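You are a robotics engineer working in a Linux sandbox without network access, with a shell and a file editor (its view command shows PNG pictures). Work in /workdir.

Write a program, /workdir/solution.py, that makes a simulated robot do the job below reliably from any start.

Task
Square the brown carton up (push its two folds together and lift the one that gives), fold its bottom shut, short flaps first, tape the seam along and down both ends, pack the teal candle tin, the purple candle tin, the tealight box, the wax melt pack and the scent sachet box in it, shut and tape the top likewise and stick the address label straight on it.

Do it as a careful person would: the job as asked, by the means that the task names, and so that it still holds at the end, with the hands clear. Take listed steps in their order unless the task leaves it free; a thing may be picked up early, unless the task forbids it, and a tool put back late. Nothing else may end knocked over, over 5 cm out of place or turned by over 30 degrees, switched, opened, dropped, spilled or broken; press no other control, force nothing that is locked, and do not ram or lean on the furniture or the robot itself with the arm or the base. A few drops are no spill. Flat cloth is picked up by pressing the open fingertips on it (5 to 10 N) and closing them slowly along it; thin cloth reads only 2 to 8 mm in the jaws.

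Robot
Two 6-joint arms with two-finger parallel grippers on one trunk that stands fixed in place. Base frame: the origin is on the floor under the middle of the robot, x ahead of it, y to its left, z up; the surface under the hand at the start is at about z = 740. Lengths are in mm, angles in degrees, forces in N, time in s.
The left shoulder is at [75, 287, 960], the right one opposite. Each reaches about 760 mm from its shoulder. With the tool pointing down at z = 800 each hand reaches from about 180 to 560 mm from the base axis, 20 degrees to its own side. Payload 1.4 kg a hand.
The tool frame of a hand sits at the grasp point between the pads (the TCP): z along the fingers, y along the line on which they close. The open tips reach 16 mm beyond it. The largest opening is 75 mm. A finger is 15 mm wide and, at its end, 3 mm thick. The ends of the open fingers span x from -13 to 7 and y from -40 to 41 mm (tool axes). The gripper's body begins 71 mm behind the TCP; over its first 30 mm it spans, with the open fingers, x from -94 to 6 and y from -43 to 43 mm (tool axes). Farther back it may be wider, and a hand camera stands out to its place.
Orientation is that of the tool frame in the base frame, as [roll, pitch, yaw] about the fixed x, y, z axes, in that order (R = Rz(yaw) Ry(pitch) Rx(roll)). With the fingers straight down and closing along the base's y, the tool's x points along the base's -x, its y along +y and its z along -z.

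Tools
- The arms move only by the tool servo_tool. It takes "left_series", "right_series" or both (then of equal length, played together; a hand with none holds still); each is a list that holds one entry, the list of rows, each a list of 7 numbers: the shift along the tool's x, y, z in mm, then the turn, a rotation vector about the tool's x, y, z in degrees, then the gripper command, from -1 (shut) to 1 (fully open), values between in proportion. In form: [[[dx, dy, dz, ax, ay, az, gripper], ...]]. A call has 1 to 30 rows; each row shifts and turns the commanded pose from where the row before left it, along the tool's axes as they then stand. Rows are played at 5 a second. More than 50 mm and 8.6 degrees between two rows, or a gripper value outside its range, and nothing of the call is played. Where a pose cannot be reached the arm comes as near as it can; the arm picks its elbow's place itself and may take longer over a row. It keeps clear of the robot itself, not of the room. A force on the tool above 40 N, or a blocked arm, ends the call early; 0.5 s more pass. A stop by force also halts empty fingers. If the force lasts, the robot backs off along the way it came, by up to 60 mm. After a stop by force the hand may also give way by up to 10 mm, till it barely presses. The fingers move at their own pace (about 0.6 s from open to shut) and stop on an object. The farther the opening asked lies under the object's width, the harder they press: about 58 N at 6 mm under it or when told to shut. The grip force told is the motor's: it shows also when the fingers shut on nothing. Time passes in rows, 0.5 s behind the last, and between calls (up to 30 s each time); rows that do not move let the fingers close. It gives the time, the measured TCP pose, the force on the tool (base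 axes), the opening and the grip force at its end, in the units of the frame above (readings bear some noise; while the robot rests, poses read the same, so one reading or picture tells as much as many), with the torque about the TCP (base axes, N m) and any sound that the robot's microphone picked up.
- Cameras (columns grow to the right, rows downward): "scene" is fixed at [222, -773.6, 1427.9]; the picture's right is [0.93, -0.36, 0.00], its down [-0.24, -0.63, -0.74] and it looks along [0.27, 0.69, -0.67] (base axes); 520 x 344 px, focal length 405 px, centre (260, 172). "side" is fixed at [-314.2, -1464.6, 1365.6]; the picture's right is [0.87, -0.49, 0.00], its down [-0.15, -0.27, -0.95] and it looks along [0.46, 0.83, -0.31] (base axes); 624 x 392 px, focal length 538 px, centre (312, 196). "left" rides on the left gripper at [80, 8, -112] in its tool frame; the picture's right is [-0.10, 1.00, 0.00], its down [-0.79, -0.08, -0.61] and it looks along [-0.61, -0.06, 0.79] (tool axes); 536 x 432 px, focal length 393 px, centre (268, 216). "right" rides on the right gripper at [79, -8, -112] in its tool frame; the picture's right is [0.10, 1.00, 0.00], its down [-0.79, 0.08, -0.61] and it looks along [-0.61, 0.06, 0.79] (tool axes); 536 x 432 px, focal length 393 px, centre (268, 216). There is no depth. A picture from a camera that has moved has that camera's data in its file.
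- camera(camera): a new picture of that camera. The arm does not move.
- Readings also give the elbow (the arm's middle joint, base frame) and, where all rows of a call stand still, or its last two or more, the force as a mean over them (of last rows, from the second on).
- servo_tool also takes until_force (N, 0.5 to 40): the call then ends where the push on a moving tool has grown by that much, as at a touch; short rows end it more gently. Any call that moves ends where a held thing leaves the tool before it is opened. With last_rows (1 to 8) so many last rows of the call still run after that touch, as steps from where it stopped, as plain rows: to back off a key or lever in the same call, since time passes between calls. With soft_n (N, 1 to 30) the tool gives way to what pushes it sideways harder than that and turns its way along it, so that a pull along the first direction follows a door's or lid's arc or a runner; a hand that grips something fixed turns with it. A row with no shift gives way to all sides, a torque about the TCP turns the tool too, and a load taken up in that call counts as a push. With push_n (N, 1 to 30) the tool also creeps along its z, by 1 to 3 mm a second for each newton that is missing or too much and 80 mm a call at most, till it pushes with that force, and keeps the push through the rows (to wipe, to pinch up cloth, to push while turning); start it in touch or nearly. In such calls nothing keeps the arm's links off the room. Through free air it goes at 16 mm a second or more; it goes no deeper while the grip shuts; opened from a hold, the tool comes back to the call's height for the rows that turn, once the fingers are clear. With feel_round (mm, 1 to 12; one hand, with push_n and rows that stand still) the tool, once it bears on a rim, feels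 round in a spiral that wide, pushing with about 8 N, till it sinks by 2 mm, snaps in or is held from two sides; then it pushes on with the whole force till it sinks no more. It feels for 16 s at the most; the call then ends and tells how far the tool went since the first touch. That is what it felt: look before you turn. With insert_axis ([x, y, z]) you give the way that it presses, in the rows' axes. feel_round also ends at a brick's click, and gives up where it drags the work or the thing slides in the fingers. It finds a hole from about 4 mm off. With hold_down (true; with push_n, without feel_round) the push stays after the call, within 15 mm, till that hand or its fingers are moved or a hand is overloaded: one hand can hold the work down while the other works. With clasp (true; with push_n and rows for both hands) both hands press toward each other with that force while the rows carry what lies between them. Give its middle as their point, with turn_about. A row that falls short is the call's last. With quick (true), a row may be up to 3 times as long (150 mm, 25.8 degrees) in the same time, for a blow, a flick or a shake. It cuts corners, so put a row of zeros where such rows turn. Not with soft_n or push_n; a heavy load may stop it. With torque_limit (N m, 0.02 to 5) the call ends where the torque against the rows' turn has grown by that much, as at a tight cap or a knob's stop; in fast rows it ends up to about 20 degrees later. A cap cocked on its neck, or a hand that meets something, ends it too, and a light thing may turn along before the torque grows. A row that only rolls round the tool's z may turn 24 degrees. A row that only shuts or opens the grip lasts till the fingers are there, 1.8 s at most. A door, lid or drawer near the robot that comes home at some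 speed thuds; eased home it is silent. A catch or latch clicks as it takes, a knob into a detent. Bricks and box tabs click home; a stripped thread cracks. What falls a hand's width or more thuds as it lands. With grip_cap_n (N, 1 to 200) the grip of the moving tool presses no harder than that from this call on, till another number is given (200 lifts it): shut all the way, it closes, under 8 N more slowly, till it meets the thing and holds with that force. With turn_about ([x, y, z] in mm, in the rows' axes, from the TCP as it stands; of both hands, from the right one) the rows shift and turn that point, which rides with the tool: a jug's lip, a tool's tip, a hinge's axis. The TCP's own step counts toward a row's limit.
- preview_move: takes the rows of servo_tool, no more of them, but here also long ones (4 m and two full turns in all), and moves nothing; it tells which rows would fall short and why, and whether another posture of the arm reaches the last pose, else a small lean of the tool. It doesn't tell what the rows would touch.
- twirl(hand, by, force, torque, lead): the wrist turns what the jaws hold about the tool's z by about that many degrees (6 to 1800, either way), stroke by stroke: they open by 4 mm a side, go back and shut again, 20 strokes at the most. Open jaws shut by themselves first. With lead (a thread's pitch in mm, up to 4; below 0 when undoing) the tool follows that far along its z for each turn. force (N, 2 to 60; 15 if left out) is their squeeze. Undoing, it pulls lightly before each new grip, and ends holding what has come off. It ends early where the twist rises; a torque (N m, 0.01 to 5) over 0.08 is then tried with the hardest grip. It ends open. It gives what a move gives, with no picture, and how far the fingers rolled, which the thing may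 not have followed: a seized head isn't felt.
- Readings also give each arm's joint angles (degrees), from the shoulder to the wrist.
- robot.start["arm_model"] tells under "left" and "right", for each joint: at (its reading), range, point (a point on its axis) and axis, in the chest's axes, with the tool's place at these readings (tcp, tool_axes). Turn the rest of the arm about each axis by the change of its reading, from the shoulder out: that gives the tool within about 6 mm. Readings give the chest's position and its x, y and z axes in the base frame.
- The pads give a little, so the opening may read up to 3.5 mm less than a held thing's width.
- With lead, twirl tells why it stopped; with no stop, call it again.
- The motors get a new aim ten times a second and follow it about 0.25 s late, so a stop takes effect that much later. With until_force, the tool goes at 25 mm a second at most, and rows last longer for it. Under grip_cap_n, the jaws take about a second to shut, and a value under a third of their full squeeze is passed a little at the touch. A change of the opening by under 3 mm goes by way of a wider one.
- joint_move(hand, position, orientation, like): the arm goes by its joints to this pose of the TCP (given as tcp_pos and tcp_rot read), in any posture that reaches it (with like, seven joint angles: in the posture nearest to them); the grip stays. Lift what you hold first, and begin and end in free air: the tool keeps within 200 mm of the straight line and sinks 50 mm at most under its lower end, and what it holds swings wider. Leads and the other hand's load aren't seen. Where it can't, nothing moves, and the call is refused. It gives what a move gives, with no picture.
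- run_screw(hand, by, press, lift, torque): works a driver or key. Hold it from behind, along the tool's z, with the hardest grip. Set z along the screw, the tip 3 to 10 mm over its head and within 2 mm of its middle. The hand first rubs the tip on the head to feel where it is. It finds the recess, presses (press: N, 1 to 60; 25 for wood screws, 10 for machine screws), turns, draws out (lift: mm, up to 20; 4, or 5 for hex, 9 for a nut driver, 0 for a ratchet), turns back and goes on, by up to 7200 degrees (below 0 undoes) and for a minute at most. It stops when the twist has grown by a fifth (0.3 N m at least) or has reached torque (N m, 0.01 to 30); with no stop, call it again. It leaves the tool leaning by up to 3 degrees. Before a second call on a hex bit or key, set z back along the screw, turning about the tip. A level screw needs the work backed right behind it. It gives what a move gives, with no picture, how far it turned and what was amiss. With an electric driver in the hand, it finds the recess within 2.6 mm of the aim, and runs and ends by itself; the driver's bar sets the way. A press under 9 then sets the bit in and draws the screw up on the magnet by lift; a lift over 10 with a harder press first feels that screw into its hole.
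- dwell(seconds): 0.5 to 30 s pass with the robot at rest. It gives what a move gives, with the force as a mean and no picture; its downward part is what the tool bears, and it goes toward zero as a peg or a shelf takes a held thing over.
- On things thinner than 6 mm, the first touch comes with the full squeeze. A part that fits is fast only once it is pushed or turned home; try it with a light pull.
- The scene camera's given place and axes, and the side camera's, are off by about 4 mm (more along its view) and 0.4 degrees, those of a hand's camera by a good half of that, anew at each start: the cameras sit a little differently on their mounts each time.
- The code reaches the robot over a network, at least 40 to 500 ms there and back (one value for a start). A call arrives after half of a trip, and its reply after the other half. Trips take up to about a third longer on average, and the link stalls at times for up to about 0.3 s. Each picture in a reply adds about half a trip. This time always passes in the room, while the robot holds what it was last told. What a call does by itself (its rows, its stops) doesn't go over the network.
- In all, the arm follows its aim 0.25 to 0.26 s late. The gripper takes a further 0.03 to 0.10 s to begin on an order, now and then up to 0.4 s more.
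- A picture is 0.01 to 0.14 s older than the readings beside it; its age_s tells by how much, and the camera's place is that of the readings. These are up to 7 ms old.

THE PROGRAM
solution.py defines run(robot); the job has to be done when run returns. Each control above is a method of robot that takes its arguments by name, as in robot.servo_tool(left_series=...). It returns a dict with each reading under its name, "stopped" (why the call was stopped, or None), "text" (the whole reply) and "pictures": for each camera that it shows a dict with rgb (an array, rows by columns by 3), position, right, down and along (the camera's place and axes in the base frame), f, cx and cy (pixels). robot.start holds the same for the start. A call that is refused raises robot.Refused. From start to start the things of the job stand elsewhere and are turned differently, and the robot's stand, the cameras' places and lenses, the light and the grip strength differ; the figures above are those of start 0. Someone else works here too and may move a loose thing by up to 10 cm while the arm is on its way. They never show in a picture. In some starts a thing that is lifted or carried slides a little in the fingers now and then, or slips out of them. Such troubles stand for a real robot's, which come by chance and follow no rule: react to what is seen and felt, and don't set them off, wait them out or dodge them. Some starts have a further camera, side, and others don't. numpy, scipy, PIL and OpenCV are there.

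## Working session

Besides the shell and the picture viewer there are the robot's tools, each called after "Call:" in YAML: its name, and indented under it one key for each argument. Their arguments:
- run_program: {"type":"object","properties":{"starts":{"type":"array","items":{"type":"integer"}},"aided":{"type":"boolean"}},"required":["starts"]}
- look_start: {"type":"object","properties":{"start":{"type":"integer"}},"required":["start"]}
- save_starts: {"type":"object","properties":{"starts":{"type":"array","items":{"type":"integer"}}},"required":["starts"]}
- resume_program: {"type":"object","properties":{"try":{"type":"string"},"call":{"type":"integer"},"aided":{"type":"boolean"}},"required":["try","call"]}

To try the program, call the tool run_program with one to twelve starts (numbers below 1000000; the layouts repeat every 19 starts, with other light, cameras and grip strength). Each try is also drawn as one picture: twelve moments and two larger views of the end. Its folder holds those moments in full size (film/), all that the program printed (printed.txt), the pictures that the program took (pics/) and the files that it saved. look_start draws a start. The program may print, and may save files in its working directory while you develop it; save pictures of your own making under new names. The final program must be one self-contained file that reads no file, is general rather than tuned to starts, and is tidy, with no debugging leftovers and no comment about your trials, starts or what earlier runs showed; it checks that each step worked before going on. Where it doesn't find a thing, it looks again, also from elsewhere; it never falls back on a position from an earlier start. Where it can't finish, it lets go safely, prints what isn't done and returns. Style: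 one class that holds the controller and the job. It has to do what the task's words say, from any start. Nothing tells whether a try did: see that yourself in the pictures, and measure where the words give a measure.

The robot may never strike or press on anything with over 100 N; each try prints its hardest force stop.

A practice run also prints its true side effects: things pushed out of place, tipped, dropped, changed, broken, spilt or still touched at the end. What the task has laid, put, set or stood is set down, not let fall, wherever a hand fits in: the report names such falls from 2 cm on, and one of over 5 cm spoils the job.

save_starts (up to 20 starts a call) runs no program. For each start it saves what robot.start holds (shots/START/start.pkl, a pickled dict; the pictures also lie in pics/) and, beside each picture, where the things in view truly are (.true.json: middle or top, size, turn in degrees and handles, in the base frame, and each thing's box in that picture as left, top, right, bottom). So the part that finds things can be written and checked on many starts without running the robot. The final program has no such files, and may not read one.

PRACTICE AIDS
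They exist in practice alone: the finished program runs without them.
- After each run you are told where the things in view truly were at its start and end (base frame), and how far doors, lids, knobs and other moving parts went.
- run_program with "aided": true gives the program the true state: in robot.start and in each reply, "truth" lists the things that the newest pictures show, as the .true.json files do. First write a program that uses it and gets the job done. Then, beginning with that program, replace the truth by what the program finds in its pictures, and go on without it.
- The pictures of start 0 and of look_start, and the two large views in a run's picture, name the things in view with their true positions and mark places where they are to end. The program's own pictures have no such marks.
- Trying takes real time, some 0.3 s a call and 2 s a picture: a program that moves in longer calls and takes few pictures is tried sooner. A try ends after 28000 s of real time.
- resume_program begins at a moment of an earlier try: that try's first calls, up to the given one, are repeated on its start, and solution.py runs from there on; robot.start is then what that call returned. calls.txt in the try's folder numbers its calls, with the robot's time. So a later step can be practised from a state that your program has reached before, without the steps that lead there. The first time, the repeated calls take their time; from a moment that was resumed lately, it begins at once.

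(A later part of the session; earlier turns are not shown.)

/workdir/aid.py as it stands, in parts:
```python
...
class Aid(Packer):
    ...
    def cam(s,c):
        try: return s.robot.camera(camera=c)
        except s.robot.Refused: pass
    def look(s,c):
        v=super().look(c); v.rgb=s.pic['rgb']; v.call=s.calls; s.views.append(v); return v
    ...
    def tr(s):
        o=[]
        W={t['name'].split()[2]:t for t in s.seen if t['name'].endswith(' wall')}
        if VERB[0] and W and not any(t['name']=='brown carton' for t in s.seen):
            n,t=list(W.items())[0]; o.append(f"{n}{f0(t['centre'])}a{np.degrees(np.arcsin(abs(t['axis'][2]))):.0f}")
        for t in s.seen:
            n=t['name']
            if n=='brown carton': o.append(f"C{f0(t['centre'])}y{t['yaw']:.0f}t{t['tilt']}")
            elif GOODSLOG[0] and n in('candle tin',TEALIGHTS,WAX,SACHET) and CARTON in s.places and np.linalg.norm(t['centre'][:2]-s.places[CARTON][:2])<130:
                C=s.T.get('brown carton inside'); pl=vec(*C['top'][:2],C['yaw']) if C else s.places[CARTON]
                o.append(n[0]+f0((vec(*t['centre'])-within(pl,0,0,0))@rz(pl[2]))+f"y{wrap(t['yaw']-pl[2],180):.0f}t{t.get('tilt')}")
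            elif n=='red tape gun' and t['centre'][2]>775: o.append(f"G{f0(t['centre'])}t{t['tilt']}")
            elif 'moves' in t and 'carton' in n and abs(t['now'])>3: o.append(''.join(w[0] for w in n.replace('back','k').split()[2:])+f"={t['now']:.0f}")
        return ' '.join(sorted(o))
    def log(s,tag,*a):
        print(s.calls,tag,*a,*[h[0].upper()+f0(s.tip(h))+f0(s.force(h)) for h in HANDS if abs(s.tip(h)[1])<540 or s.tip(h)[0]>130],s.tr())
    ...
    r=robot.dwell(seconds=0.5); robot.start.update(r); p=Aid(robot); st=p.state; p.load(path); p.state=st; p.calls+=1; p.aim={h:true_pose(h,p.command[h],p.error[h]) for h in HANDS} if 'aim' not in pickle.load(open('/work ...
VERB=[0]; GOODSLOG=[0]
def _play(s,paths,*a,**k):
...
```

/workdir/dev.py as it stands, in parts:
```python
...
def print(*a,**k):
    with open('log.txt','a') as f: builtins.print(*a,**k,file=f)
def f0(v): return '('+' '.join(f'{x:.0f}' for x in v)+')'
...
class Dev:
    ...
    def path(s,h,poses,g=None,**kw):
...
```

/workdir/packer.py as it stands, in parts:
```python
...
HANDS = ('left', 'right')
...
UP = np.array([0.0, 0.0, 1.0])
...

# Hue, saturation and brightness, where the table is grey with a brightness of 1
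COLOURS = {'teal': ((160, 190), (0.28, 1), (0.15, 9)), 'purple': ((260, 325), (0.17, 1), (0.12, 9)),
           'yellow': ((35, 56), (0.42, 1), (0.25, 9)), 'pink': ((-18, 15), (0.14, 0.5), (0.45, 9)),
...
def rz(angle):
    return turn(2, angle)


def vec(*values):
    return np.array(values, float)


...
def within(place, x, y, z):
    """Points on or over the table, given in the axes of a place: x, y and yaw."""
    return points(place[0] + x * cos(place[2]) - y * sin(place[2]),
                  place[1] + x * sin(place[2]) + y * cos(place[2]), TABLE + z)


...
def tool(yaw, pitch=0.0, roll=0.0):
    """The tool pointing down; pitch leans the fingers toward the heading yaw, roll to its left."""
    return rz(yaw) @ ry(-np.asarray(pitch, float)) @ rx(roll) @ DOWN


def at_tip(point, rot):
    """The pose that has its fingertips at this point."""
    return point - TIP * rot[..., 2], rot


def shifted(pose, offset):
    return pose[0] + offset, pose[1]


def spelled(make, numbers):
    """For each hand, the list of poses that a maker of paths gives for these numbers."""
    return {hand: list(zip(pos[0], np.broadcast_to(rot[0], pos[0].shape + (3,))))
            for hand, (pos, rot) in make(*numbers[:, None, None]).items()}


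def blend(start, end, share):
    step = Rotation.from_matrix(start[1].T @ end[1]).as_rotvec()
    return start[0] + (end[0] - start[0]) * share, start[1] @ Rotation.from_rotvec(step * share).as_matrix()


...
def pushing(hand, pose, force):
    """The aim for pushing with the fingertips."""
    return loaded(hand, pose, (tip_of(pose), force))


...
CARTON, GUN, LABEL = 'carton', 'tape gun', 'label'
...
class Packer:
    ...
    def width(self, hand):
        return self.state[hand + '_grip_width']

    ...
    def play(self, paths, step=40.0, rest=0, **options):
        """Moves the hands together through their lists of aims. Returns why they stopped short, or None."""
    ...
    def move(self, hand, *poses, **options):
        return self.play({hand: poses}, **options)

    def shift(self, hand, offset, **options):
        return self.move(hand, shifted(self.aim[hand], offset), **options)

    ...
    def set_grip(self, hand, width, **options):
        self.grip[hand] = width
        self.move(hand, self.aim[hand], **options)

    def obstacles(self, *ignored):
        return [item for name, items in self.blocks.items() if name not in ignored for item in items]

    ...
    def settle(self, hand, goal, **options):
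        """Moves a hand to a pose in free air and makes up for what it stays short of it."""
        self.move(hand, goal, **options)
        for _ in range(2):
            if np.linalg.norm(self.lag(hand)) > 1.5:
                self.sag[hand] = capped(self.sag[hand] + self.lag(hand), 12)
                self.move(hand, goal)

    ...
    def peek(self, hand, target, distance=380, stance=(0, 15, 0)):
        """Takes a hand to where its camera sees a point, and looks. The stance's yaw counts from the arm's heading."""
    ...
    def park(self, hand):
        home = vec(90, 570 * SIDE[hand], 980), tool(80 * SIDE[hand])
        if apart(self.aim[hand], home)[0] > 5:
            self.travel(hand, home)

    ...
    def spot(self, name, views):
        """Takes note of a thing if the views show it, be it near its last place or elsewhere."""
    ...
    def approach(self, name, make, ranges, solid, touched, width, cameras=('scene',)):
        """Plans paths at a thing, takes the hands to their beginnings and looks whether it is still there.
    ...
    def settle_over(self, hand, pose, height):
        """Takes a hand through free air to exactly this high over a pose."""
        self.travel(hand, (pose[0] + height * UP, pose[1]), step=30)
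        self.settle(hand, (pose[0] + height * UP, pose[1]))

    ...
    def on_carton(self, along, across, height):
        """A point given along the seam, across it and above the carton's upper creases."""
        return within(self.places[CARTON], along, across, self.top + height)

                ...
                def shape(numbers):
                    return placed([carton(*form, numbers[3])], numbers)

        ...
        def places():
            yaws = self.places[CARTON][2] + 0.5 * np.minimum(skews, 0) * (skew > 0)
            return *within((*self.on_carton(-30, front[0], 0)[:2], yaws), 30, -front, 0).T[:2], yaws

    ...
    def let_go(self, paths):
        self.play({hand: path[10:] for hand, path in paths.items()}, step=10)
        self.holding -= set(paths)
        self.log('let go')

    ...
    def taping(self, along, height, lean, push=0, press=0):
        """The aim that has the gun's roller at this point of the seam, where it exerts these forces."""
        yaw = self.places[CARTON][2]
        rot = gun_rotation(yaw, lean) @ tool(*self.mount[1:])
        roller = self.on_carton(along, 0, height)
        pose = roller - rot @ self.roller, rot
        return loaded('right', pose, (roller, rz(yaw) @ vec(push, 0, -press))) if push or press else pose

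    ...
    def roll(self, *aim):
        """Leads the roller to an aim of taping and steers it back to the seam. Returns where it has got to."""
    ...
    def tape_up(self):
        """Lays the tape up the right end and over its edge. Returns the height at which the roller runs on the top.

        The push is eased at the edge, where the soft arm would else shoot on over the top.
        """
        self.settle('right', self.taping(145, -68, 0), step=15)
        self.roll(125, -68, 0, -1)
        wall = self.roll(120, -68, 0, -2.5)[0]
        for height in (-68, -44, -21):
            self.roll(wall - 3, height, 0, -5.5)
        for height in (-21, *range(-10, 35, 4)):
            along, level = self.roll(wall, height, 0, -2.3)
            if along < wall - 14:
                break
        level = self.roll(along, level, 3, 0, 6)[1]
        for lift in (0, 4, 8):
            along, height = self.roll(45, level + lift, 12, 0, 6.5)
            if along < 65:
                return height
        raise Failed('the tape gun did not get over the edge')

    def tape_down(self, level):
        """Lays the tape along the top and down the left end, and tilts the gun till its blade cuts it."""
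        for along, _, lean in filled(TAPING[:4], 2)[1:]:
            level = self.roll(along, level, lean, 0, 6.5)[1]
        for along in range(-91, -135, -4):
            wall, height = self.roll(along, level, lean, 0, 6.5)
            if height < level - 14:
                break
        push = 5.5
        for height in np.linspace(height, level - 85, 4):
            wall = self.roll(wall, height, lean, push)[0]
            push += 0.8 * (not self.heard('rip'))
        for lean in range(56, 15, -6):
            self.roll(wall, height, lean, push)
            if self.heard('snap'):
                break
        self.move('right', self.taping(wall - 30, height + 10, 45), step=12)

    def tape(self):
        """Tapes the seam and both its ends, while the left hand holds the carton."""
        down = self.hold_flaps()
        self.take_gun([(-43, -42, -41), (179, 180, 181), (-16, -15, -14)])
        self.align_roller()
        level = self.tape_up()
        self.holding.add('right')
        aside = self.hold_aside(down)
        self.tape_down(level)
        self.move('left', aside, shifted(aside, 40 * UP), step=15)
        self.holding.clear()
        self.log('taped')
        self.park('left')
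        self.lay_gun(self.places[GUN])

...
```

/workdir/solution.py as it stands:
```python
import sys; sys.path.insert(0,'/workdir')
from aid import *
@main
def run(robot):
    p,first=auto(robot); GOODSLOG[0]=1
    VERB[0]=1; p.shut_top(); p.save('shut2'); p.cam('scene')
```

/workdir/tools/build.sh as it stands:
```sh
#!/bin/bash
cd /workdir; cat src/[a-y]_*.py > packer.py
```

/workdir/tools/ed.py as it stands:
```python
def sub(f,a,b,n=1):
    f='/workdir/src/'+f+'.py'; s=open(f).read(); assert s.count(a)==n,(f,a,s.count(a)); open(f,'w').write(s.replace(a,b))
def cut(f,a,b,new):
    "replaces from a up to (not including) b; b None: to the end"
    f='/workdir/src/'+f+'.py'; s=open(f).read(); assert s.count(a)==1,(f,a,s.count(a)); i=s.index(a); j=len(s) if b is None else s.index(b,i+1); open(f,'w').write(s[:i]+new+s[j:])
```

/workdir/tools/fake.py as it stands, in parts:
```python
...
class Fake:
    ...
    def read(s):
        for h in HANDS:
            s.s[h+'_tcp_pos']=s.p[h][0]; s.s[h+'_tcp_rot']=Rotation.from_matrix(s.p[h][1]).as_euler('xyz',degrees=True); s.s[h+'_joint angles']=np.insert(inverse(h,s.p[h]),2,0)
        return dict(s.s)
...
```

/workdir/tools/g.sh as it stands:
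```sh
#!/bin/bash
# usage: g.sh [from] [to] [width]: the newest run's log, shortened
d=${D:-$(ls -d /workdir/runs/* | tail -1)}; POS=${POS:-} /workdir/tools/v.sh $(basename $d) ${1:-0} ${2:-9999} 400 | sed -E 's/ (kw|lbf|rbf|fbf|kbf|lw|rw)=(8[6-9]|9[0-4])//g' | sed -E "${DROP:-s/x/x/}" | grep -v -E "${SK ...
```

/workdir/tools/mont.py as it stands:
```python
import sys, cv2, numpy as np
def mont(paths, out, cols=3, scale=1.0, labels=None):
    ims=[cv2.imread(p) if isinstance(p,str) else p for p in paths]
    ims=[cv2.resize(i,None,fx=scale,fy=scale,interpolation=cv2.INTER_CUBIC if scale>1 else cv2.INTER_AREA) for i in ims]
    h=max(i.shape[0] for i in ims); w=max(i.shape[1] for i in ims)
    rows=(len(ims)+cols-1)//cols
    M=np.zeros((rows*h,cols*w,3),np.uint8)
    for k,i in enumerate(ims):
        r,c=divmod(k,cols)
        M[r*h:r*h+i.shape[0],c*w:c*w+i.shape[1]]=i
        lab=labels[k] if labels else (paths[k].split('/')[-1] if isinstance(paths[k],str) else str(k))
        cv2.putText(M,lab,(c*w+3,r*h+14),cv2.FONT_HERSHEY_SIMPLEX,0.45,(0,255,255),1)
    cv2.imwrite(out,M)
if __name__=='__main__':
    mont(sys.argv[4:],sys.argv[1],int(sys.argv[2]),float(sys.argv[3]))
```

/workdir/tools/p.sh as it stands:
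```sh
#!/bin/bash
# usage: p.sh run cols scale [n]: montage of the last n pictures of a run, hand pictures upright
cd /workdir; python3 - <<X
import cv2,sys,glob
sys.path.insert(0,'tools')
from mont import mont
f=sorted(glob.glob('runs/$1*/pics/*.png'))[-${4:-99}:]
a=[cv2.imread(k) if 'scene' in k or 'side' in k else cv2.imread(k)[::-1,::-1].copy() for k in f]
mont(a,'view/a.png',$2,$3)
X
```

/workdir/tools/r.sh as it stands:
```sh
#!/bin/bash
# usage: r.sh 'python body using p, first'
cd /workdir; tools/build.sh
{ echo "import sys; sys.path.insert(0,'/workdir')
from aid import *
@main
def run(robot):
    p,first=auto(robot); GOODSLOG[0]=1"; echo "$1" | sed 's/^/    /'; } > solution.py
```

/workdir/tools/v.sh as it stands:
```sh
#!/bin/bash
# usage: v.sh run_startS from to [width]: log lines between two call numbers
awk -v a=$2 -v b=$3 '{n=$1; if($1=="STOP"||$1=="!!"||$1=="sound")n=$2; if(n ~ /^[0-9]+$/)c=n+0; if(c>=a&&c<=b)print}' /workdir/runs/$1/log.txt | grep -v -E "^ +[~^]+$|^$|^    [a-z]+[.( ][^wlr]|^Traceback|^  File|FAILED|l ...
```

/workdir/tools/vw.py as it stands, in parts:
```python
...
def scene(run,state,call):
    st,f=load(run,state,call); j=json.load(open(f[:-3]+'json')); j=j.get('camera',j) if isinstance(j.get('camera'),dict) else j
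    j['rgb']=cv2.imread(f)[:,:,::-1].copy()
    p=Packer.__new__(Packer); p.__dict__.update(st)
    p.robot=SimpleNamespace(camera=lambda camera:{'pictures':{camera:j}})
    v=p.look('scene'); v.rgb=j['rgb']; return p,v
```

Call:
resume_program:
  try: "085_start4"
  call: 553
  aided: true

```text
start 4: the program ran to its end; ended at 1278 s after 62 calls; force stops 0; side effects: none; picture: runs/086_start4/film.png
truly, at the start (base frame, mm): brown carton middle [402.0, -135.0, 742.0], turned -83.0 degrees; candle tin middle [600.0, 313.0, 759.0], turned -75.0 degrees; brown carton inside top [358.0, -140.0, 818.0], turned -83.0 degrees; candle tin middle [682.0, -23.0, 759.0], turned -91.0 degrees; tealight box middle [471.0, 39.0, 758.0], turned -153.0 degrees; wax melt pack middle [498.0, 151.0, 752.0], turned 86.0 degrees; scent sachet box middle [598.0, 215.0, 751.0], turned 3.0 degrees; address label middle [616.0, 110.0, 815.0], turned -90.0 degrees; brown carton left bottom flap middle [314.0, -116.0, 748.0], turned to 0.0 degrees (shut 90.0, open 0.0); brown carton front bottom flap middle [314.0, -146.0, 742.0], turned to 0.0 degrees (shut 90.0, open 0.0); brown carton left wall middle [399.0, -105.0, 748.0], turned to 2.0 degrees (shut 90.0, open 0.0); brown carton left top flap middle [483.0, -94.0, 748.0], turned to 0.0 degrees (shut 90.0, open 0.0); brown carton back bottom flap middle [333.0, -295.0, 751.0], turned to 0.0 degrees (shut 90.0, open 0.0); brown carton front top flap middle [491.0, -124.0, 742.0], turned to 0.0 degrees (shut 90.0, open 0.0); brown carton back wall middle [421.0, -284.0, 751.0], turned to 178.0 degrees (shut 90.0, open 0.0); brown carton right bottom flap middle [341.0, -324.0, 744.0], turned to -0.0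 degrees (shut 90.0, open 0.0)
truly, at the end (base frame, mm): brown carton middle [447.0, -96.0, 792.0], turned -43.0 degrees; candle tin middle [402.0, -96.0, 766.0], turned 79.0 degrees; candle tin middle [444.0, -132.0, 765.0], turned -69.0 degrees; scent sachet box middle [398.0, -131.0, 795.0], turned 137.0 degrees; address label middle [616.0, 110.0, 815.0], turned -90.0 degrees; brown carton front top flap middle [426.0, -118.0, 867.0], turned to 51.8 degrees (shut 90.0, open 0.0); brown carton back wall middle [344.0, -210.0, 793.0], turned to 91.5 degrees (shut 90.0, open 0.0); brown carton back top flap middle [363.0, -190.0, 869.0], turned to 47.6 degrees (shut 90.0, open 0.0); brown carton right top flap middle [445.0, -201.0, 840.0], turned to 89.5 degrees (shut 90.0, open 0.0); brown carton left top flap middle [346.0, -105.0, 840.0], turned to 88.1 degrees (shut 90.0, open 0.0); brown carton right wall middle [473.0, -227.0, 792.0], turned to 88.5 degrees (shut 90.0, open 0.0); brown carton right bottom flap middle [445.0, -201.0, 746.0], turned to 89.7 degrees (shut 90.0, open 0.0); brown carton front bottom flap middle [421.0, -124.0, 742.0], turned to 89.9 degrees (shut 90.0, open 0.0); brown carton left wall middle [318.0, -80.0, 792.0], turned to 88.5 degrees (shut 90.0, open 0.0); label feeder middle [649.0, 110.0, 777.0], turned -90.0 degrees; red tape gun middle [393.0, -605.0, 769.0], turned 33.0 degrees
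truly, parts that move: brown carton left bottom flap turns from 90 (shut) to 0 (open) degrees: 0 at the start, 0 to 89.8 on the way, 89.7 at the end; brown carton front bottom flap turns from 90 (shut) to 0 (open) degrees: 0 at the start, 0 to 90.3 on the way, 89.9 at the end; brown carton left wall turns from 90 (shut) to 0 (open) degrees: 2 at the start, 2 to 88.5 on the way, 88.5 at the end; brown carton left top flap turns from 90 (shut) to 0 (open) degrees: 0 at the start, -0.4 to 111.8 on the way, 88.1 at the end; brown carton back bottom flap turns from 90 (shut) to 0 (open) degrees: 0 at the start, 0 to 90 on the way, 89.9 at the end; brown carton front top flap turns from 90 (shut) to 0 (open) degrees: 0 at the start, -4.4 to 89.9 on the way, 51.8 at the end; brown carton back wall turns from 90 (shut) to 0 (open) degrees: 178 at the start, 91.5 to 178 on the way, 91.5 at the end; brown carton right bottom flap turns from 90 (shut) to 0 (open) degrees: -0 at the start, -0 to 90.1 on the way, 89.7 at the end
```

```bash
cd /workdir; POS='s/lag\([^)]*\)//g' DROP='s/ [cstw]\([^ ]* [^ ]* [^ ]*//g' tools/g.sh 0 9999 170 | awk '!/^ [0-9]/ || NR%3==0'
```

```text
from 085_start4/scent
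554 plan folding 0.64 [-28. -53. 65. -0. -38. 14. 13. 9. 33.] 1.7s
 555 L(357 -4 939)(2 -2 0) C(459 -101 792)y-54t90
557 spot carton (397 -153 -53) moved (-0 1 -1) 0.97 0.67 err (-2 -4 1)
 558 L(377 -31 877)(-2 5 2) R(486 -226 889)(4 0 -0) C(460 -103 792)y-54t90 ltf=6
 561 L(382 -36 876)(-5 5 4) R(479 -214 886)(1 -5 1) C(460 -103 792)y-54t90 ltf=16 rtf=14
 564 L(386 -42 873)(-5 7 4) R(464 -199 880)(-1 -2 2) C(460 -103 792)y-54t90 ltf=28 rtf=39
 567 L(398 -59 861)(-4 8 4) R(450 -181 837)(4 -2 3) C(461 -105 792)y-54t90 ltf=68 rtf=94
 570 L(401 -61 859)(-4 5 5) R(453 -185 824)(1 -1 4) C(463 -108 792)y-54t90 ltf=71 rtf=107
 573 L(402 -64 850)(0 2 5) R(457 -190 809)(-1 -0 5) C(463 -108 792)y-54t90 ltf=85 rtf=126
 576 L(401 -61 840)(1 -1 6) R(465 -201 796)(-4 0 3) C(463 -108 792)y-54t90 ltf=102 rtf=147
576 held 5 L(401 -61 840)(1 -1 6) R(465 -201 796)(-4 0 3) C(463 -108 792)y-54t90 ltf=102 rtf=147
578 let go L(401 -61 837)(0 -1 4) R(462 -196 886)(-3 -1 -1) C(463 -108 792)y-54t90 ltf=108 rtf=90
578 plan folding 1.00 [ 64. 0. 3. -21. -11. -5. 24. 24. 13.] 0.4s
 580 R(292 -152 902)(-4 -0 1) C(463 -108 792)y-54t90 ltf=109
 583 R(314 -133 894)(-5 -4 3) C(464 -107 792)y-54t90 ktf=26 ltf=110 rtf=90
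 586 R(325 -126 891)(-7 -4 3) C(471 -101 792)y-55t90 ktf=28 ltf=111 rtf=89
 589 R(338 -117 874)(-7 -3 4) C(472 -100 792)y-56t90 ktf=53 ltf=111 rtf=89
591 held 5 L(402 -58 835)(1 -1 4) R(346 -111 851)(-7 -1 5) C(472 -100 792)y-56t90 ktf=83 ltf=111 rtf=90
593 let go L(402 -58 835)(1 -0 5) R(308 -140 905)(2 1 -1) C(472 -100 792)y-56t90 ktf=49 ltf=112 rtf=90
 594 L(383 -36 885)(3 -2 -2) C(469 -98 792)y-54t90 ktf=48 ltf=85 rtf=89
594 let go L(383 -36 885)(3 -2 -2) R(308 -141 906)(2 0 0) C(469 -98 792)y-54t90 ktf=48 ltf=85 rtf=89
594 plan folding 0.96 [-19. 19. 3. -60. -43. 4. 34. 15. 49.] 0.5s
 595 L(497 -103 942)(3 -2 -0) C(455 -98 792)y-48t90 ktf=48 ltf=85 rtf=89
597 spot carton (399 -156 -46) moved (2 -3 8) 0.86 0.70 err (-2 -5 2)
 598 L(470 -112 898)(2 -1 -1) R(350 -227 836)(-1 1 1) C(455 -98 792)y-48t90 ktf=48 ltf=85 rtf=89
 601 L(462 -126 898)(7 3 -1) R(351 -228 837)(-4 -3 -1) C(453 -103 797)y-50t92 ftf=6 ktf=48 ltf=85 rtf=89
 604 L(451 -134 897)(6 7 2) R(351 -229 837)(-6 -4 -2) C(444 -101 793)y-46t90 ftf=17 ktf=48 ltf=85 rtf=89
 607 L(432 -144 889)(4 2 4) R(356 -228 839)(-4 -3 -4) C(446 -99 792)y-44t90 ftf=45 ktf=48 ltf=88 rtf=89
 610 L(431 -152 873)(2 4 5) R(354 -224 841)(-3 -5 -1) C(446 -98 792)y-44t90 ftf=63 ktf=48 ltf=89 rtf=89
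612 held 3 L(426 -156 850)(2 1 6) R(355 -225 840)(-3 -3 1) C(447 -97 792)y-44t90 ftf=88 ktf=48 ltf=90 rtf=90
614 let go L(458 -125 906)(-0 -1 -1) R(335 -247 835)(1 0 -0) C(447 -96 792)y-43t90 ftf=52 ktf=48 ltf=88 rtf=90
##### shut2 call 614 t 1277.4
```

```bash
cd /workdir; python3 - <<'X'
import sys; sys.path.insert(0,'/workdir/tools')
from ed import *
sub('f_carton','self.play({hand: path[10:] for hand, path in paths.items()}, step=10)','self.play({hand: path[10:] + path[:1] for hand, path in paths.items()}, step=12)')
X
tools/r.sh "p.work_through(first); p.cam('scene')"
```

```text
(no output)
```

Call:
resume_program:
  try: "085_start4"
  call: 553
  aided: true

```text
start 4: the program ran to its end; ended at 1478 s after 167 calls; force stops 0; side effects: none; picture: runs/087_start4/film.png
truly, at the start (base frame, mm): brown carton middle [402.0, -135.0, 742.0], turned -83.0 degrees; candle tin middle [600.0, 313.0, 759.0], turned -75.0 degrees; brown carton inside top [358.0, -140.0, 818.0], turned -83.0 degrees; candle tin middle [682.0, -23.0, 759.0], turned -91.0 degrees; tealight box middle [471.0, 39.0, 758.0], turned -153.0 degrees; wax melt pack middle [498.0, 151.0, 752.0], turned 86.0 degrees; scent sachet box middle [598.0, 215.0, 751.0], turned 3.0 degrees; address label middle [616.0, 110.0, 815.0], turned -90.0 degrees; brown carton left bottom flap middle [314.0, -116.0, 748.0], turned to 0.0 degrees (shut 90.0, open 0.0); brown carton front bottom flap middle [314.0, -146.0, 742.0], turned to 0.0 degrees (shut 90.0, open 0.0); brown carton left wall middle [399.0, -105.0, 748.0], turned to 2.0 degrees (shut 90.0, open 0.0); brown carton left top flap middle [483.0, -94.0, 748.0], turned to 0.0 degrees (shut 90.0, open 0.0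); brown carton back bottom flap middle [333.0, -295.0, 751.0], turned to 0.0 degrees (shut 90.0, open 0.0); brown carton front top flap middle [491.0, -124.0, 742.0], turned to 0.0 degrees (shut 90.0, open 0.0); brown carton back wall middle [421.0, -284.0, 751.0], turned to 178.0 degrees (shut 90.0, open 0.0); brown carton right bottom flap middle [341.0, -324.0, 744.0], turned to -0.0 degrees (shut 90.0, open 0.0)
truly, at the end (base frame, mm): brown carton middle [521.0, -164.0, 792.0], turned -62.0 degrees; address label middle [616.0, 110.0, 815.0], turned -90.0 degrees; red tape gun middle [391.0, -605.0, 769.0], turned 34.0 degrees; brown carton right wall middle [505.0, -296.0, 792.0], turned to 88.6 degrees (shut 90.0, open 0.0); brown carton right top flap middle [486.0, -263.0, 839.0], turned to 90.5 degrees (shut 90.0, open 0.0); brown carton back wall middle [388.0, -240.0, 792.0], turned to 91.4 degrees (shut 90.0, open 0.0); brown carton back top flap middle [421.0, -222.0, 843.0], turned to 89.9 degrees (shut 90.0, open 0.0)
truly, parts that move: brown carton left bottom flap turns from 90 (shut) to 0 (open) degrees: 0 at the start, 0 to 89.8 on the way, 89.7 at the end; brown carton front bottom flap turns from 90 (shut) to 0 (open) degrees: 0 at the start, 0 to 90.2 on the way, 89.9 at the end; brown carton left wall turns from 90 (shut) to 0 (open) degrees: 2 at the start, 2 to 88.6 on the way, 88.6 at the end; brown carton left top flap turns from 90 (shut) to 0 (open) degrees: 0 at the start, 0 to 110.8 on the way, 90 at the end; brown carton back bottom flap turns from 90 (shut) to 0 (open) degrees: 0 at the start, 0 to 90 on the way, 90 at the end; brown carton front top flap turns from 90 (shut) to 0 (open) degrees: 0 at the start, 0 to 90.3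 on the way, 90.3 at the end; brown carton back wall turns from 90 (shut) to 0 (open) degrees: 178 at the start, 91.3 to 178 on the way, 91.4 at the end; brown carton right bottom flap turns from 90 (shut) to 0 (open) degrees: -0 at the start, -0 to 89.8 on the way, 89.7 at the end
```

```bash
cd /workdir; DROP='s/ [cstw]\([^ ]* [^ ]* [^ ]*//g; s/ (ltf|rtf|ftf|ktf)=(8[7-9]|9[0-2])//g; s/ G\([^ ]* [^ ]* [^ ]*//' tools/g.sh 590 9999 150
```

```text
597 held 4 C(481 -86 792)y-51t90 ktf=85 ltf=111
599 let go C(481 -86 792)y-51t90 ktf=49 ltf=111
600 let go C(471 -86 792)y-48t90 ktf=47 ltf=85
600 plan folding 0.91 [ 23. -70. 56. -15. -50. -18. 36. 25. -15.] 0.5s
603 spot carton (415 -144 -45) moved (18 10 8) 0.87 0.63 err (-2 -4 3)
603 plan folding 0.99 [ 31. -44. 33. -24. -51. -10. 30. -9. 11.] 0.4s
606 spot carton (415 -144 -45) moved (1 -1 -0) 0.85 0.65 err (-1 -4 3)
620 held 5 C(466 -90 792)y-45t90 ktf=47
622 let go C(467 -88 792)y-45t90 ftf=52 ktf=47
##### shut2 call 622 t 1289.8
625 spot carton (412 -149 -44) moved (-3 -4 2) 0.93 1.00 err ?
625 plan shove 0.92 [46. -4. -4. 35. -2. 35.] 0.4s
628 spot carton (411 -147 -44) moved (-1 1 -0) 1.00 0.45 err (-2 -4 1)
633 met (-1.9 5.7) C(470 -91 792)y-44t90 ktf=47
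634 shoved 6.3 C(510 -161 792)y-66t90 ftf=52 ktf=47
635 released C(510 -161 792)y-66t90 ftf=52 ktf=47
638 spot carton (440 -199 -65) moved (5 1 -1) 0.95 1.00 err ?
638 plan hold_flaps 1.00 [ 40. -60.] 0.0s
641 spot carton (440 -198 -65) moved (-0 0 -0) 0.97 0.97 err (-1 -4 1)
646 seam -3.0 -0.9 0.122 0.005 C(510 -161 792)y-66t90
646 down C(510 -161 792)y-66t90
646 plan take_gun 1.00 [-42. 180. -15.] 0.1s
648 spot tape gun (393 -607 33) moved (-6 -3 -0) 1.00 0.60 err (0 -2 0)
651 gun 21.7 C(510 -161 792)y-66t90
656 roller 13.5 37.0 C(510 -161 792)y-66t90
660 roller 0.5 37.7 C(510 -161 792)y-66t90
664 roll [125. -68. 0. -1.] [116. -10. -66.] [ 0.1 -1.2 -4.8] C(510 -161 792)y-66t90
665 roll [120. -68. 0. -2.5] [113. -7. -66.] [ 3. 1.1 -5.5] C(510 -161 792)y-66t90
666 roll [110.3 -68. 0. -5.5] [109. -3. -66.] [ 6.6 -0.6 -4.1] rip C(510 -161 792)y-66t90
667 roll [110.3 -44. 0. -5.5] [109. -1. -42.] [ 5.4 -0.7 -6. ] rip, sna C(510 -161 792)y-66t90
668 roll [110.3 -21. 0. -5.5] [109. -0. -19.] [ 7. 0.1 -6.3] rip C(510 -161 792)y-66t90
669 roll [113.3 -21. 0. -2.3] [112. 0. -18.] [-0.4 -1.4 -5.1] C(510 -161 792)y-66t90
670 roll [113.3 -10. 0. -2.3] [112. -0. -9.] [ 2.6 0.1 -5.9] C(510 -161 792)y-66t90
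671 roll [113.3 -6. 0. -2.3] [111. -0. -5.] [ 2.2 0.2 -5.4] C(510 -161 792)y-66t90
672 roll [113.3 -2. 0. -2.3] [112. 0. -1.] [ 1.5 -0.3 -6.1] C(510 -161 792)y-66t90
673 roll [113.3 2. 0. -2.3] [111. 0. 3.] [ 1.3 -0.5 -5.4] C(510 -161 792)y-66t90
674 roll [113.3 6. 0. -2.3] [107. 0. 9.] [ 0.2 -1.7 -3.9] C(510 -161 792)y-66t90
675 roll [113.3 10. 0. -2.3] [103. 0. 12.] [ 0.9 0.1 -4.5] C(510 -161 792)y-66t90
676 roll [113.3 14. 0. -2.3] [100. -1. 15.] [ 1.3 0.5 -4.6] C(510 -161 792)y-66t90
677 roll [113.3 18. 0. -2.3] [94. -3. 18.] [ 0.2 -0.1 -5.5] C(510 -161 792)y-66t90
678 roll [93.9 17.8 3. 0. 6. ] [88. -3. 16.] [1.8 0.6 2.6] rip C(510 -161 792)y-66t90
679 roll [45. 15.9 12. 0. 6.5] [46. -1. 14.] [1.7 1.9 1.6] rip C(510 -161 792)y-66t90
679 plan hold_aside -0.11 [-72. -26. 31. -62.] 1.2s
 why left slack 18@0 q[29. 62. 60. 22. 30. 5.]; solid 54 robot ball -1 moment 0; touched 16 carton ball -42 moment 0; gap 14@5
 why right slack 16@12 q[ 57. 7. 144. -44. 129. -20.]; solid 10 table ball -63 moment 12; touched 63 carton ball -10 moment 12; gap 14@5
683 roll [25. 14.4 23.5 0. 6.5] [26. 1. 13.] [0.4 2.3 2.7] rip C(510 -161 792)y-66t90
684 roll [ 0. 12.9 35. 0. 6.5] [ 2. 0. 11.] [ 1. -1.2 2.1] rip, rip C(510 -161 792)y-66t90
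685 roll [-22.5 11.1 46.5 0. 6.5] [-19. 1. 10.] [ 1.3 -2.1 -0.4] rip C(510 -161 792)y-66t90
686 roll [-45. 9.9 58. 0. 6.5] [-43. 2. 8.] [1.1 0. 3.4] rip C(510 -161 792)y-66t90
687 roll [-65. 7.9 63. 0. 6.5] [-62. 2. 7.] [-0.1 -0. 3.5] rip C(510 -161 792)y-66t90
688 roll [-85. 6.9 68. 0. 6.5] [-82. -0. 7.] [ 1.2 -0.7 3.4] rip C(510 -161 792)y-66t90
689 roll [-91. 6.6 68. 0. 6.5] [-88. 1. 7.] [ 1.7 -2.2 2.3] C(510 -161 792)y-66t90
690 roll [-95. 6.6 68. 0. 6.5] [-93. 2. 7.] [ 2.6 -1. 1.2] C(510 -161 792)y-66t90
691 roll [-99. 6.6 68. 0. 6.5] [-97. 0. 7.] [ 2.2 -1.9 1.2] C(510 -161 792)y-66t90
692 roll [-103. 6.6 68. 0. 6.5] [-102. 0. 7.] [ 2.5 -1.7 1.9] rip C(510 -161 792)y-66t90
693 roll [-107. 6.6 68. 0. 6.5] [-105. -0. 6.] [ 2.5 -2.5 1.2] C(510 -161 792)y-66t90
694 roll [-111. 6.6 68. 0. 6.5] [-109. 0. 7.] [ 2.7 -1.8 1.4] C(510 -161 792)y-66t90
695 roll [-115. 6.6 68. 0. 6.5] [-113. 0. 7.] [ 2.3 -2.4 1.5] C(510 -161 792)y-66t90
696 roll [-119. 6.6 68. 0. 6.5] [-128. 5. -6.] [ 0. 0.1 -2.4] C(510 -161 792)y-66t90
697 roll [-123. 6.6 68. 0. 6.5] [-141. 6. -17.] [ 2.2 -2. -2.8] C(510 -161 792)y-66t90
698 roll [-141.1 -16.9 68. 5.5] [-126. -10. -5.] [-0.8 -1.3 -2.4] C(510 -161 792)y-66t90
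699 roll [-125.8 -37.4 68. 6.3] [-118. -3. -15.] [-10.5 -2.9 4.2] rip C(514 -163 792)y-65t90
700 roll [-118.1 -57.9 68. 6.3] [-111. 3. -38.] [-6.8 0.3 -1.6] rip C(521 -164 792)y-62t90
701 roll [-111. -78.4 68. 6.3] [-111. 4. -67.] [-9.9 -1.2 -0.1] snap, ri C(521 -164 792)y-62t90
702 roll [-110.6 -78.4 56. 6.3] [-112. 3. -71.] [-7.6 0.9 -3.5] rip C(521 -164 792)y-62t90
703 roll [-110.6 -78.4 50. 6.3] [-112. 2. -70.] [-8.3 2.2 -4.3] C(521 -164 792)y-62t90
704 roll [-110.6 -78.4 44. 6.3] [-112. 0. -70.] [-8.3 1.3 -4.7] C(521 -164 792)y-62t90
705 roll [-110.6 -78.4 38. 6.3] [-112. 4. -67.] [-11.2 -0.6 -1.4] C(521 -164 792)y-62t90
706 roll [-110.6 -78.4 32. 6.3] [-118. 10. -62.] [-10.9 1.3 0.2] C(521 -164 792)y-62t90
707 roll [-110.6 -78.4 26. 6.3] [-120. 15. -55.] [-11.2 0.7 0.3] C(521 -164 792)y-62t90
708 roll [-110.6 -78.4 20. 6.3] [-122. 19. -50.] [-10.6 0.1 3.3] C(521 -164 792)y-62t90
710 taped C(521 -164 792)y-62t90
 sound 712 snap
##### tape2 call 719 t 1477.4
```

```bash
cd /workdir; ls runs/087_start4/film; python3 - <<'X'
import cv2,glob
a=cv2.imread('/workdir/runs/087_start4/film.png'); print(a.shape)
f=sorted(glob.glob('/workdir/runs/087_start4/pics/*scene.png'))[-1]; b=cv2.imread(f)
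cv2.imwrite('/workdir/view/a.png',a[int(a.shape[0]*0.58):])
X
```

```text
00_1154s.png
01_1166s.png
02_1228s.png
03_1255s.png
04_1259s.png
05_1300s.png
06_1312s.png
07_1334s.png
08_1342s.png
09_1415s.png
10_1478s.png
11_1478s.png
(1000, 1280, 3)
```

View /workdir/view/a.png

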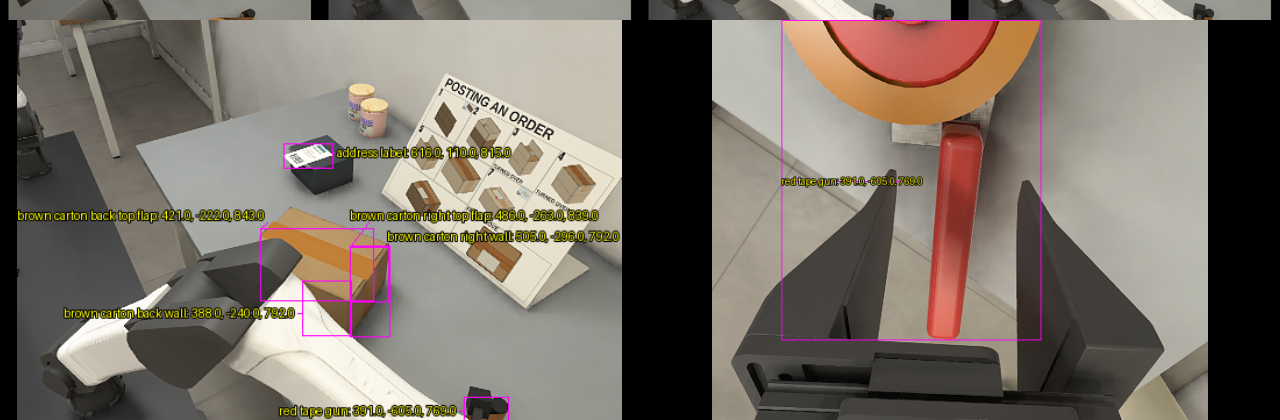

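```bash
cd /workdir; grep -h -E "sna" runs/077_start[04]/log.txt runs/07[0-5]_*/log.txt | cut -c1-95 | head -12; cat >> aid.py <<'X'
def ends(p):
    for h in HANDS: p.park(h)
    p.look('scene')
    p.peek('left',p.on_carton(-107,0,-40),300,(0,45,0)); p.park('left')
    p.peek('right',p.on_carton(107,0,-40),300,(70,20,0)); p.park('right')
X
tools/r.sh "ends(p)"
```

```text
  sound 327 snap
327 roll [-107.7  -78.7   38.     7.1] [-96.  -3. -69.] [-8.3  0.7 -3.2] snap L(441 -112 916)(0
  sound 276 snap
  sound 305 snap
305 roll [-109.8  -77.2   38.     7.1] [-106.    1.  -66.] [-10.1   1.   -1.3] snap L(451 -22 9
```

Call:
resume_program:
  try: "087_start4"
  call: 719
  aided: true

```text
start 4: the program ran to its end; ended at 1505 s after 9 calls; force stops 0; side effects: none; picture: runs/088_start4/film.png
truly, at the start (base frame, mm): brown carton middle [402.0, -135.0, 742.0], turned -83.0 degrees; candle tin middle [600.0, 313.0, 759.0], turned -75.0 degrees; brown carton inside top [358.0, -140.0, 818.0], turned -83.0 degrees; candle tin middle [682.0, -23.0, 759.0], turned -91.0 degrees; tealight box middle [471.0, 39.0, 758.0], turned -153.0 degrees; wax melt pack middle [498.0, 151.0, 752.0], turned 86.0 degrees; scent sachet box middle [598.0, 215.0, 751.0], turned 3.0 degrees; address label middle [616.0, 110.0, 815.0], turned -90.0 degrees; brown carton left bottom flap middle [314.0, -116.0, 748.0], turned to 0.0 degrees (shut 90.0, open 0.0); brown carton front bottom flap middle [314.0, -146.0, 742.0], turned to 0.0 degrees (shut 90.0, open 0.0); brown carton left wall middle [399.0, -105.0, 748.0], turned to 2.0 degrees (shut 90.0, open 0.0); brown carton left top flap middle [483.0, -94.0, 748.0], turned to 0.0 degrees (shut 90.0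, open 0.0); brown carton back bottom flap middle [333.0, -295.0, 751.0], turned to 0.0 degrees (shut 90.0, open 0.0); brown carton front top flap middle [491.0, -124.0, 742.0], turned to 0.0 degrees (shut 90.0, open 0.0); brown carton back wall middle [421.0, -284.0, 751.0], turned to 178.0 degrees (shut 90.0, open 0.0); brown carton right bottom flap middle [341.0, -324.0, 744.0], turned to -0.0 degrees (shut 90.0, open 0.0)
truly, at the end (base frame, mm): brown carton middle [521.0, -164.0, 792.0], turned -62.0 degrees; address label middle [616.0, 110.0, 815.0], turned -90.0 degrees; red tape gun middle [391.0, -605.0, 769.0], turned 34.0 degrees
truly, parts that move: brown carton left bottom flap turns from 90 (shut) to 0 (open) degrees: 0 at the start, 0 to 89.8 on the way, 89.7 at the end; brown carton front bottom flap turns from 90 (shut) to 0 (open) degrees: 0 at the start, 0 to 90.2 on the way, 90 at the end; brown carton left wall turns from 90 (shut) to 0 (open) degrees: 2 at the start, 2 to 88.7 on the way, 88.6 at the end; brown carton left top flap turns from 90 (shut) to 0 (open) degrees: 0 at the start, 0 to 110.8 on the way, 90 at the end; brown carton back bottom flap turns from 90 (shut) to 0 (open) degrees: 0 at the start, 0 to 90 on the way, 90 at the end; brown carton front top flap turns from 90 (shut) to 0 (open) degrees: 0 at the start, 0 to 90.3 on the way, 90.3 at the end; brown carton back wall turns from 90 (shut) to 0 (open) degrees: 178 at the start, 91.3 to 178 on the way, 91.4 at the end; brown carton right bottom flap turns from 90 (shut) to 0 (open) degrees: -0 at the start, -0 to 89.8 on the way, 89.7 at the end
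```

```bash
cd /workdir; tools/p.sh 088 3 1 3
```

```text
(no output)
```

View /workdir/view/a.png

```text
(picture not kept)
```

```bash
cd /workdir; python3 - <<'X'
import cv2,glob,numpy as np
f=sorted(glob.glob('/workdir/runs/088_start4/pics/*.png'))[-2:]
a,b=[cv2.imread(k)[::-1,::-1] for k in f]
o=[]
for im in (a[190:360,200:330],b[190:360,260:390]):
    im=cv2.resize(im,None,fx=4,fy=4,interpolation=cv2.INTER_CUBIC).astype(float); o.append(np.clip((im-im.mean((0,1)))*2.5+128,0,255).astype(np.uint8))
cv2.imwrite('view/a.png',np.hstack(o))
X
```

```text
(no output)
```

View /workdir/view/a.png

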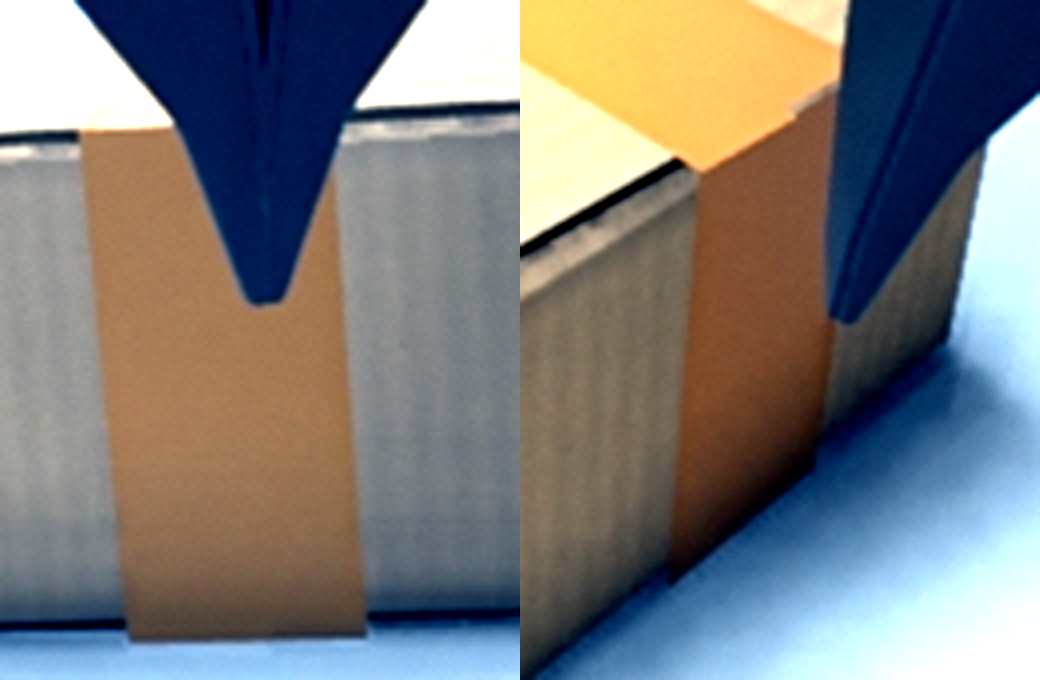

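```bash
cd /workdir; ls runs/077_start4/s*_left.jpg runs/077_start0/s*_left.jpg; python3 - <<'X'
import cv2,glob,numpy as np,sys
sys.path.insert(0,'tools')
from mont import mont
f=[sorted(glob.glob(f'runs/077_start{s}/s*_{c}.jpg'))[-1] for s in (4,0) for c in ('left','scene')]
o=[]
for k in f:
    im=cv2.imread(k); o.append(im[120:400,130:410] if 'left' in k else cv2.resize(im[120:290,150:320],(280,280),interpolation=cv2.INTER_CUBIC))
cv2.imwrite('view/a.png',np.hstack(o))
X
```

```text
runs/077_start0/s190_left.jpg
runs/077_start0/s358_left.jpg
runs/077_start0/s374_left.jpg
runs/077_start4/s124_left.jpg
runs/077_start4/s299_left.jpg
runs/077_start4/s316_left.jpg
```

View /workdir/view/a.png

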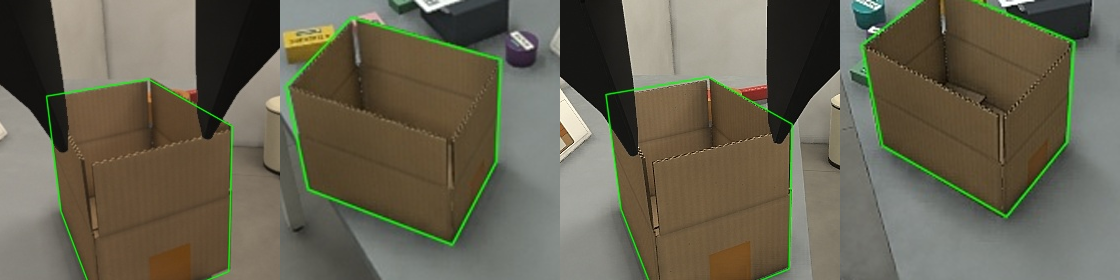

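```bash
cd /workdir; cat > src/g_label.py <<'X'

    # The label

    def pinching(self, place, height, turned, tilt, spin):
        """The pose of a hand that has the near end of the label between a finger above and one below."""
        rot = tool(place[2] + turned, 90 - tilt) @ rz(np.where(spin > 0, 90, -90))
        return at_tip(within(place, -33, 0, height), rot)

    def label_place(self, along, side):
        """A place for the label on the carton, beside the seam."""
        return *np.moveaxis(self.on_carton(along, np.where(side > 0, 40, -40), 0), -1, 0)[:2], self.places[CARTON][2]

    def take_label(self):
        """Pinches the label's free end and peels it off. Returns the grip and the place that it is meant for."""
        def make(turned, tilt, spin, along, side):
            pos, rot = self.pinching(self.places[LABEL], LABEL_HEIGHT + vec(12, 0, 70), turned, tilt, spin)
            pos = pos - np.outer((50, 0, 45), rz(self.places[LABEL][2])[:, 0])
            end = self.pinching(self.label_place(along, side), self.top + vec(70, 9), turned, tilt, spin)
            return {'left': (np.concatenate([pos, end[0]], 1),
                             np.concatenate([np.repeat(rot, 3, 1), np.repeat(end[1], 2, 1)], 1))}

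        self.spot(LABEL, [self.peek('left', within(self.places[LABEL], 0, 0, LABEL_HEIGHT), 300)])
        numbers = self.approach(LABEL, make, [(-45, 0, 45), (10, 20, 35), (-1, 0, 1), (-45, -35, 0), (-1, 0, 1)],
                                lambda: self.obstacles(LABEL, CARTON),
                                lambda: self.blocks[LABEL] + self.blocks[CARTON], 30)
        before, grasp, lifted, *_ = spelled(make, numbers)['left']
        self.settle('left', before)
        self.look('left')
        self.move('left', grasp, step=15)
        self.look('left')
        self.set_grip('left', 0, rest=2, grip_cap_n=200)
        self.log('pinched', self.width('left'))
        self.move('left', blend(grasp, lifted, 0.3), step=8)
        self.log('peeling')
        self.cam('scene')
        self.move('left', lifted, step=8)
        self.log('peeled')
        self.look('left')
        self.cam('scene')
        return numbers

    def stick_label(self):
        turned, tilt, spin, along, side = self.take_label()
        place = self.label_place(along, side)
        down = self.pinching(place, self.top + 9, turned, tilt, spin)
        self.settle_over('left', down, 80)
        self.log('over')
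        self.cam('scene')
        self.peek('right', within(place, 0, 0, self.top + 40), 300, (30, 40, 0)) if 0 else None
        for height in (50, 35, 20, 10, 0):
            self.move('left', shifted(down, height * UP), step=8)
            self.log('lower', height)
        self.cam('scene')
        self.holding.add('left')

        def make(*stance):
            return {'right': at_tip(within(place, 28, 0, self.top + vec(60, 3)), tool(*stance))}

        numbers = self.approach(CARTON, make, [(-30, 30, 110), (-10, 15, 45), (-20, 0, 50)],
                                lambda: self.obstacles(CARTON), lambda: self.blocks[CARTON], 0)
        above, press = spelled(make, numbers)['right']
        self.look('right')
        self.move('right', press, pushing('right', press, -12 * UP), step=10)
        self.log('pressed')
        self.grip['left'] = 14
        self.shift('left', 7 * UP, rest=3)
        self.log('opened')
        self.look('right')
        for _ in range(4):
            self.shift('left', -15 * rz(place[2])[:, 0], step=6)
            self.log('back')
        self.look('right')
        self.holding.clear()
        self.move('right', press, above, step=15)
        self.look('right')
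        self.park('left')
        self.log('stuck')
X
python3 - <<'X'
import sys; sys.path.insert(0,'/workdir/tools')
from ed import *
sub('a_head','''
# Hue, saturation''','''
LABEL_HEIGHT = 75.0                                      # over the table, on its feeder

# Hue, saturation''')
sub('f_carton','''        self.settle('right', self.taping(145, -68, 0), step=15)
        self.roll(125, -68, 0, -1)
        wall = self.roll(120, -68, 0, -2.5)[0]
        for height in (-68, -44, -21):''','''        low = max(-68, 43 - self.top)
        self.settle('right', self.taping(145, low, 0), step=15)
        self.roll(125, low, 0, -1)
        wall = self.roll(120, low, 0, -2.5)[0]
        for height in (low, -44, -21):''')
sub('f_carton','np.linspace(height, level - 85, 4)','np.linspace(height, level - min(85, self.top - 27), 4)')
sub('f_carton','''        self.holding.clear()
        self.log('taped')''','''        self.holding.clear()
        self.log('taped')''')
X
python3 - <<'X'
s=open('/workdir/aid.py').read()
s=s.replace("""            elif n=='red tape gun' and""","""            elif n=='address label' and LABELLOG[0]: o.append(f"A{f0(t['centre'])}y{t['yaw']:.0f}t{t.get('tilt')}")
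            elif n=='red tape gun' and""").replace("VERB=[0]; GOODSLOG=[0]","VERB=[0]; GOODSLOG=[0]; LABELLOG=[0]")
open('/workdir/aid.py','w').write(s)
X
tools/r.sh "GOODSLOG[0]=0; LABELLOG[0]=1
for h in HANDS: p.park(h)
p.spot(CARTON,[p.look('scene')]); p.stick_label(); p.save('label')"
```

```text
(no output)
```

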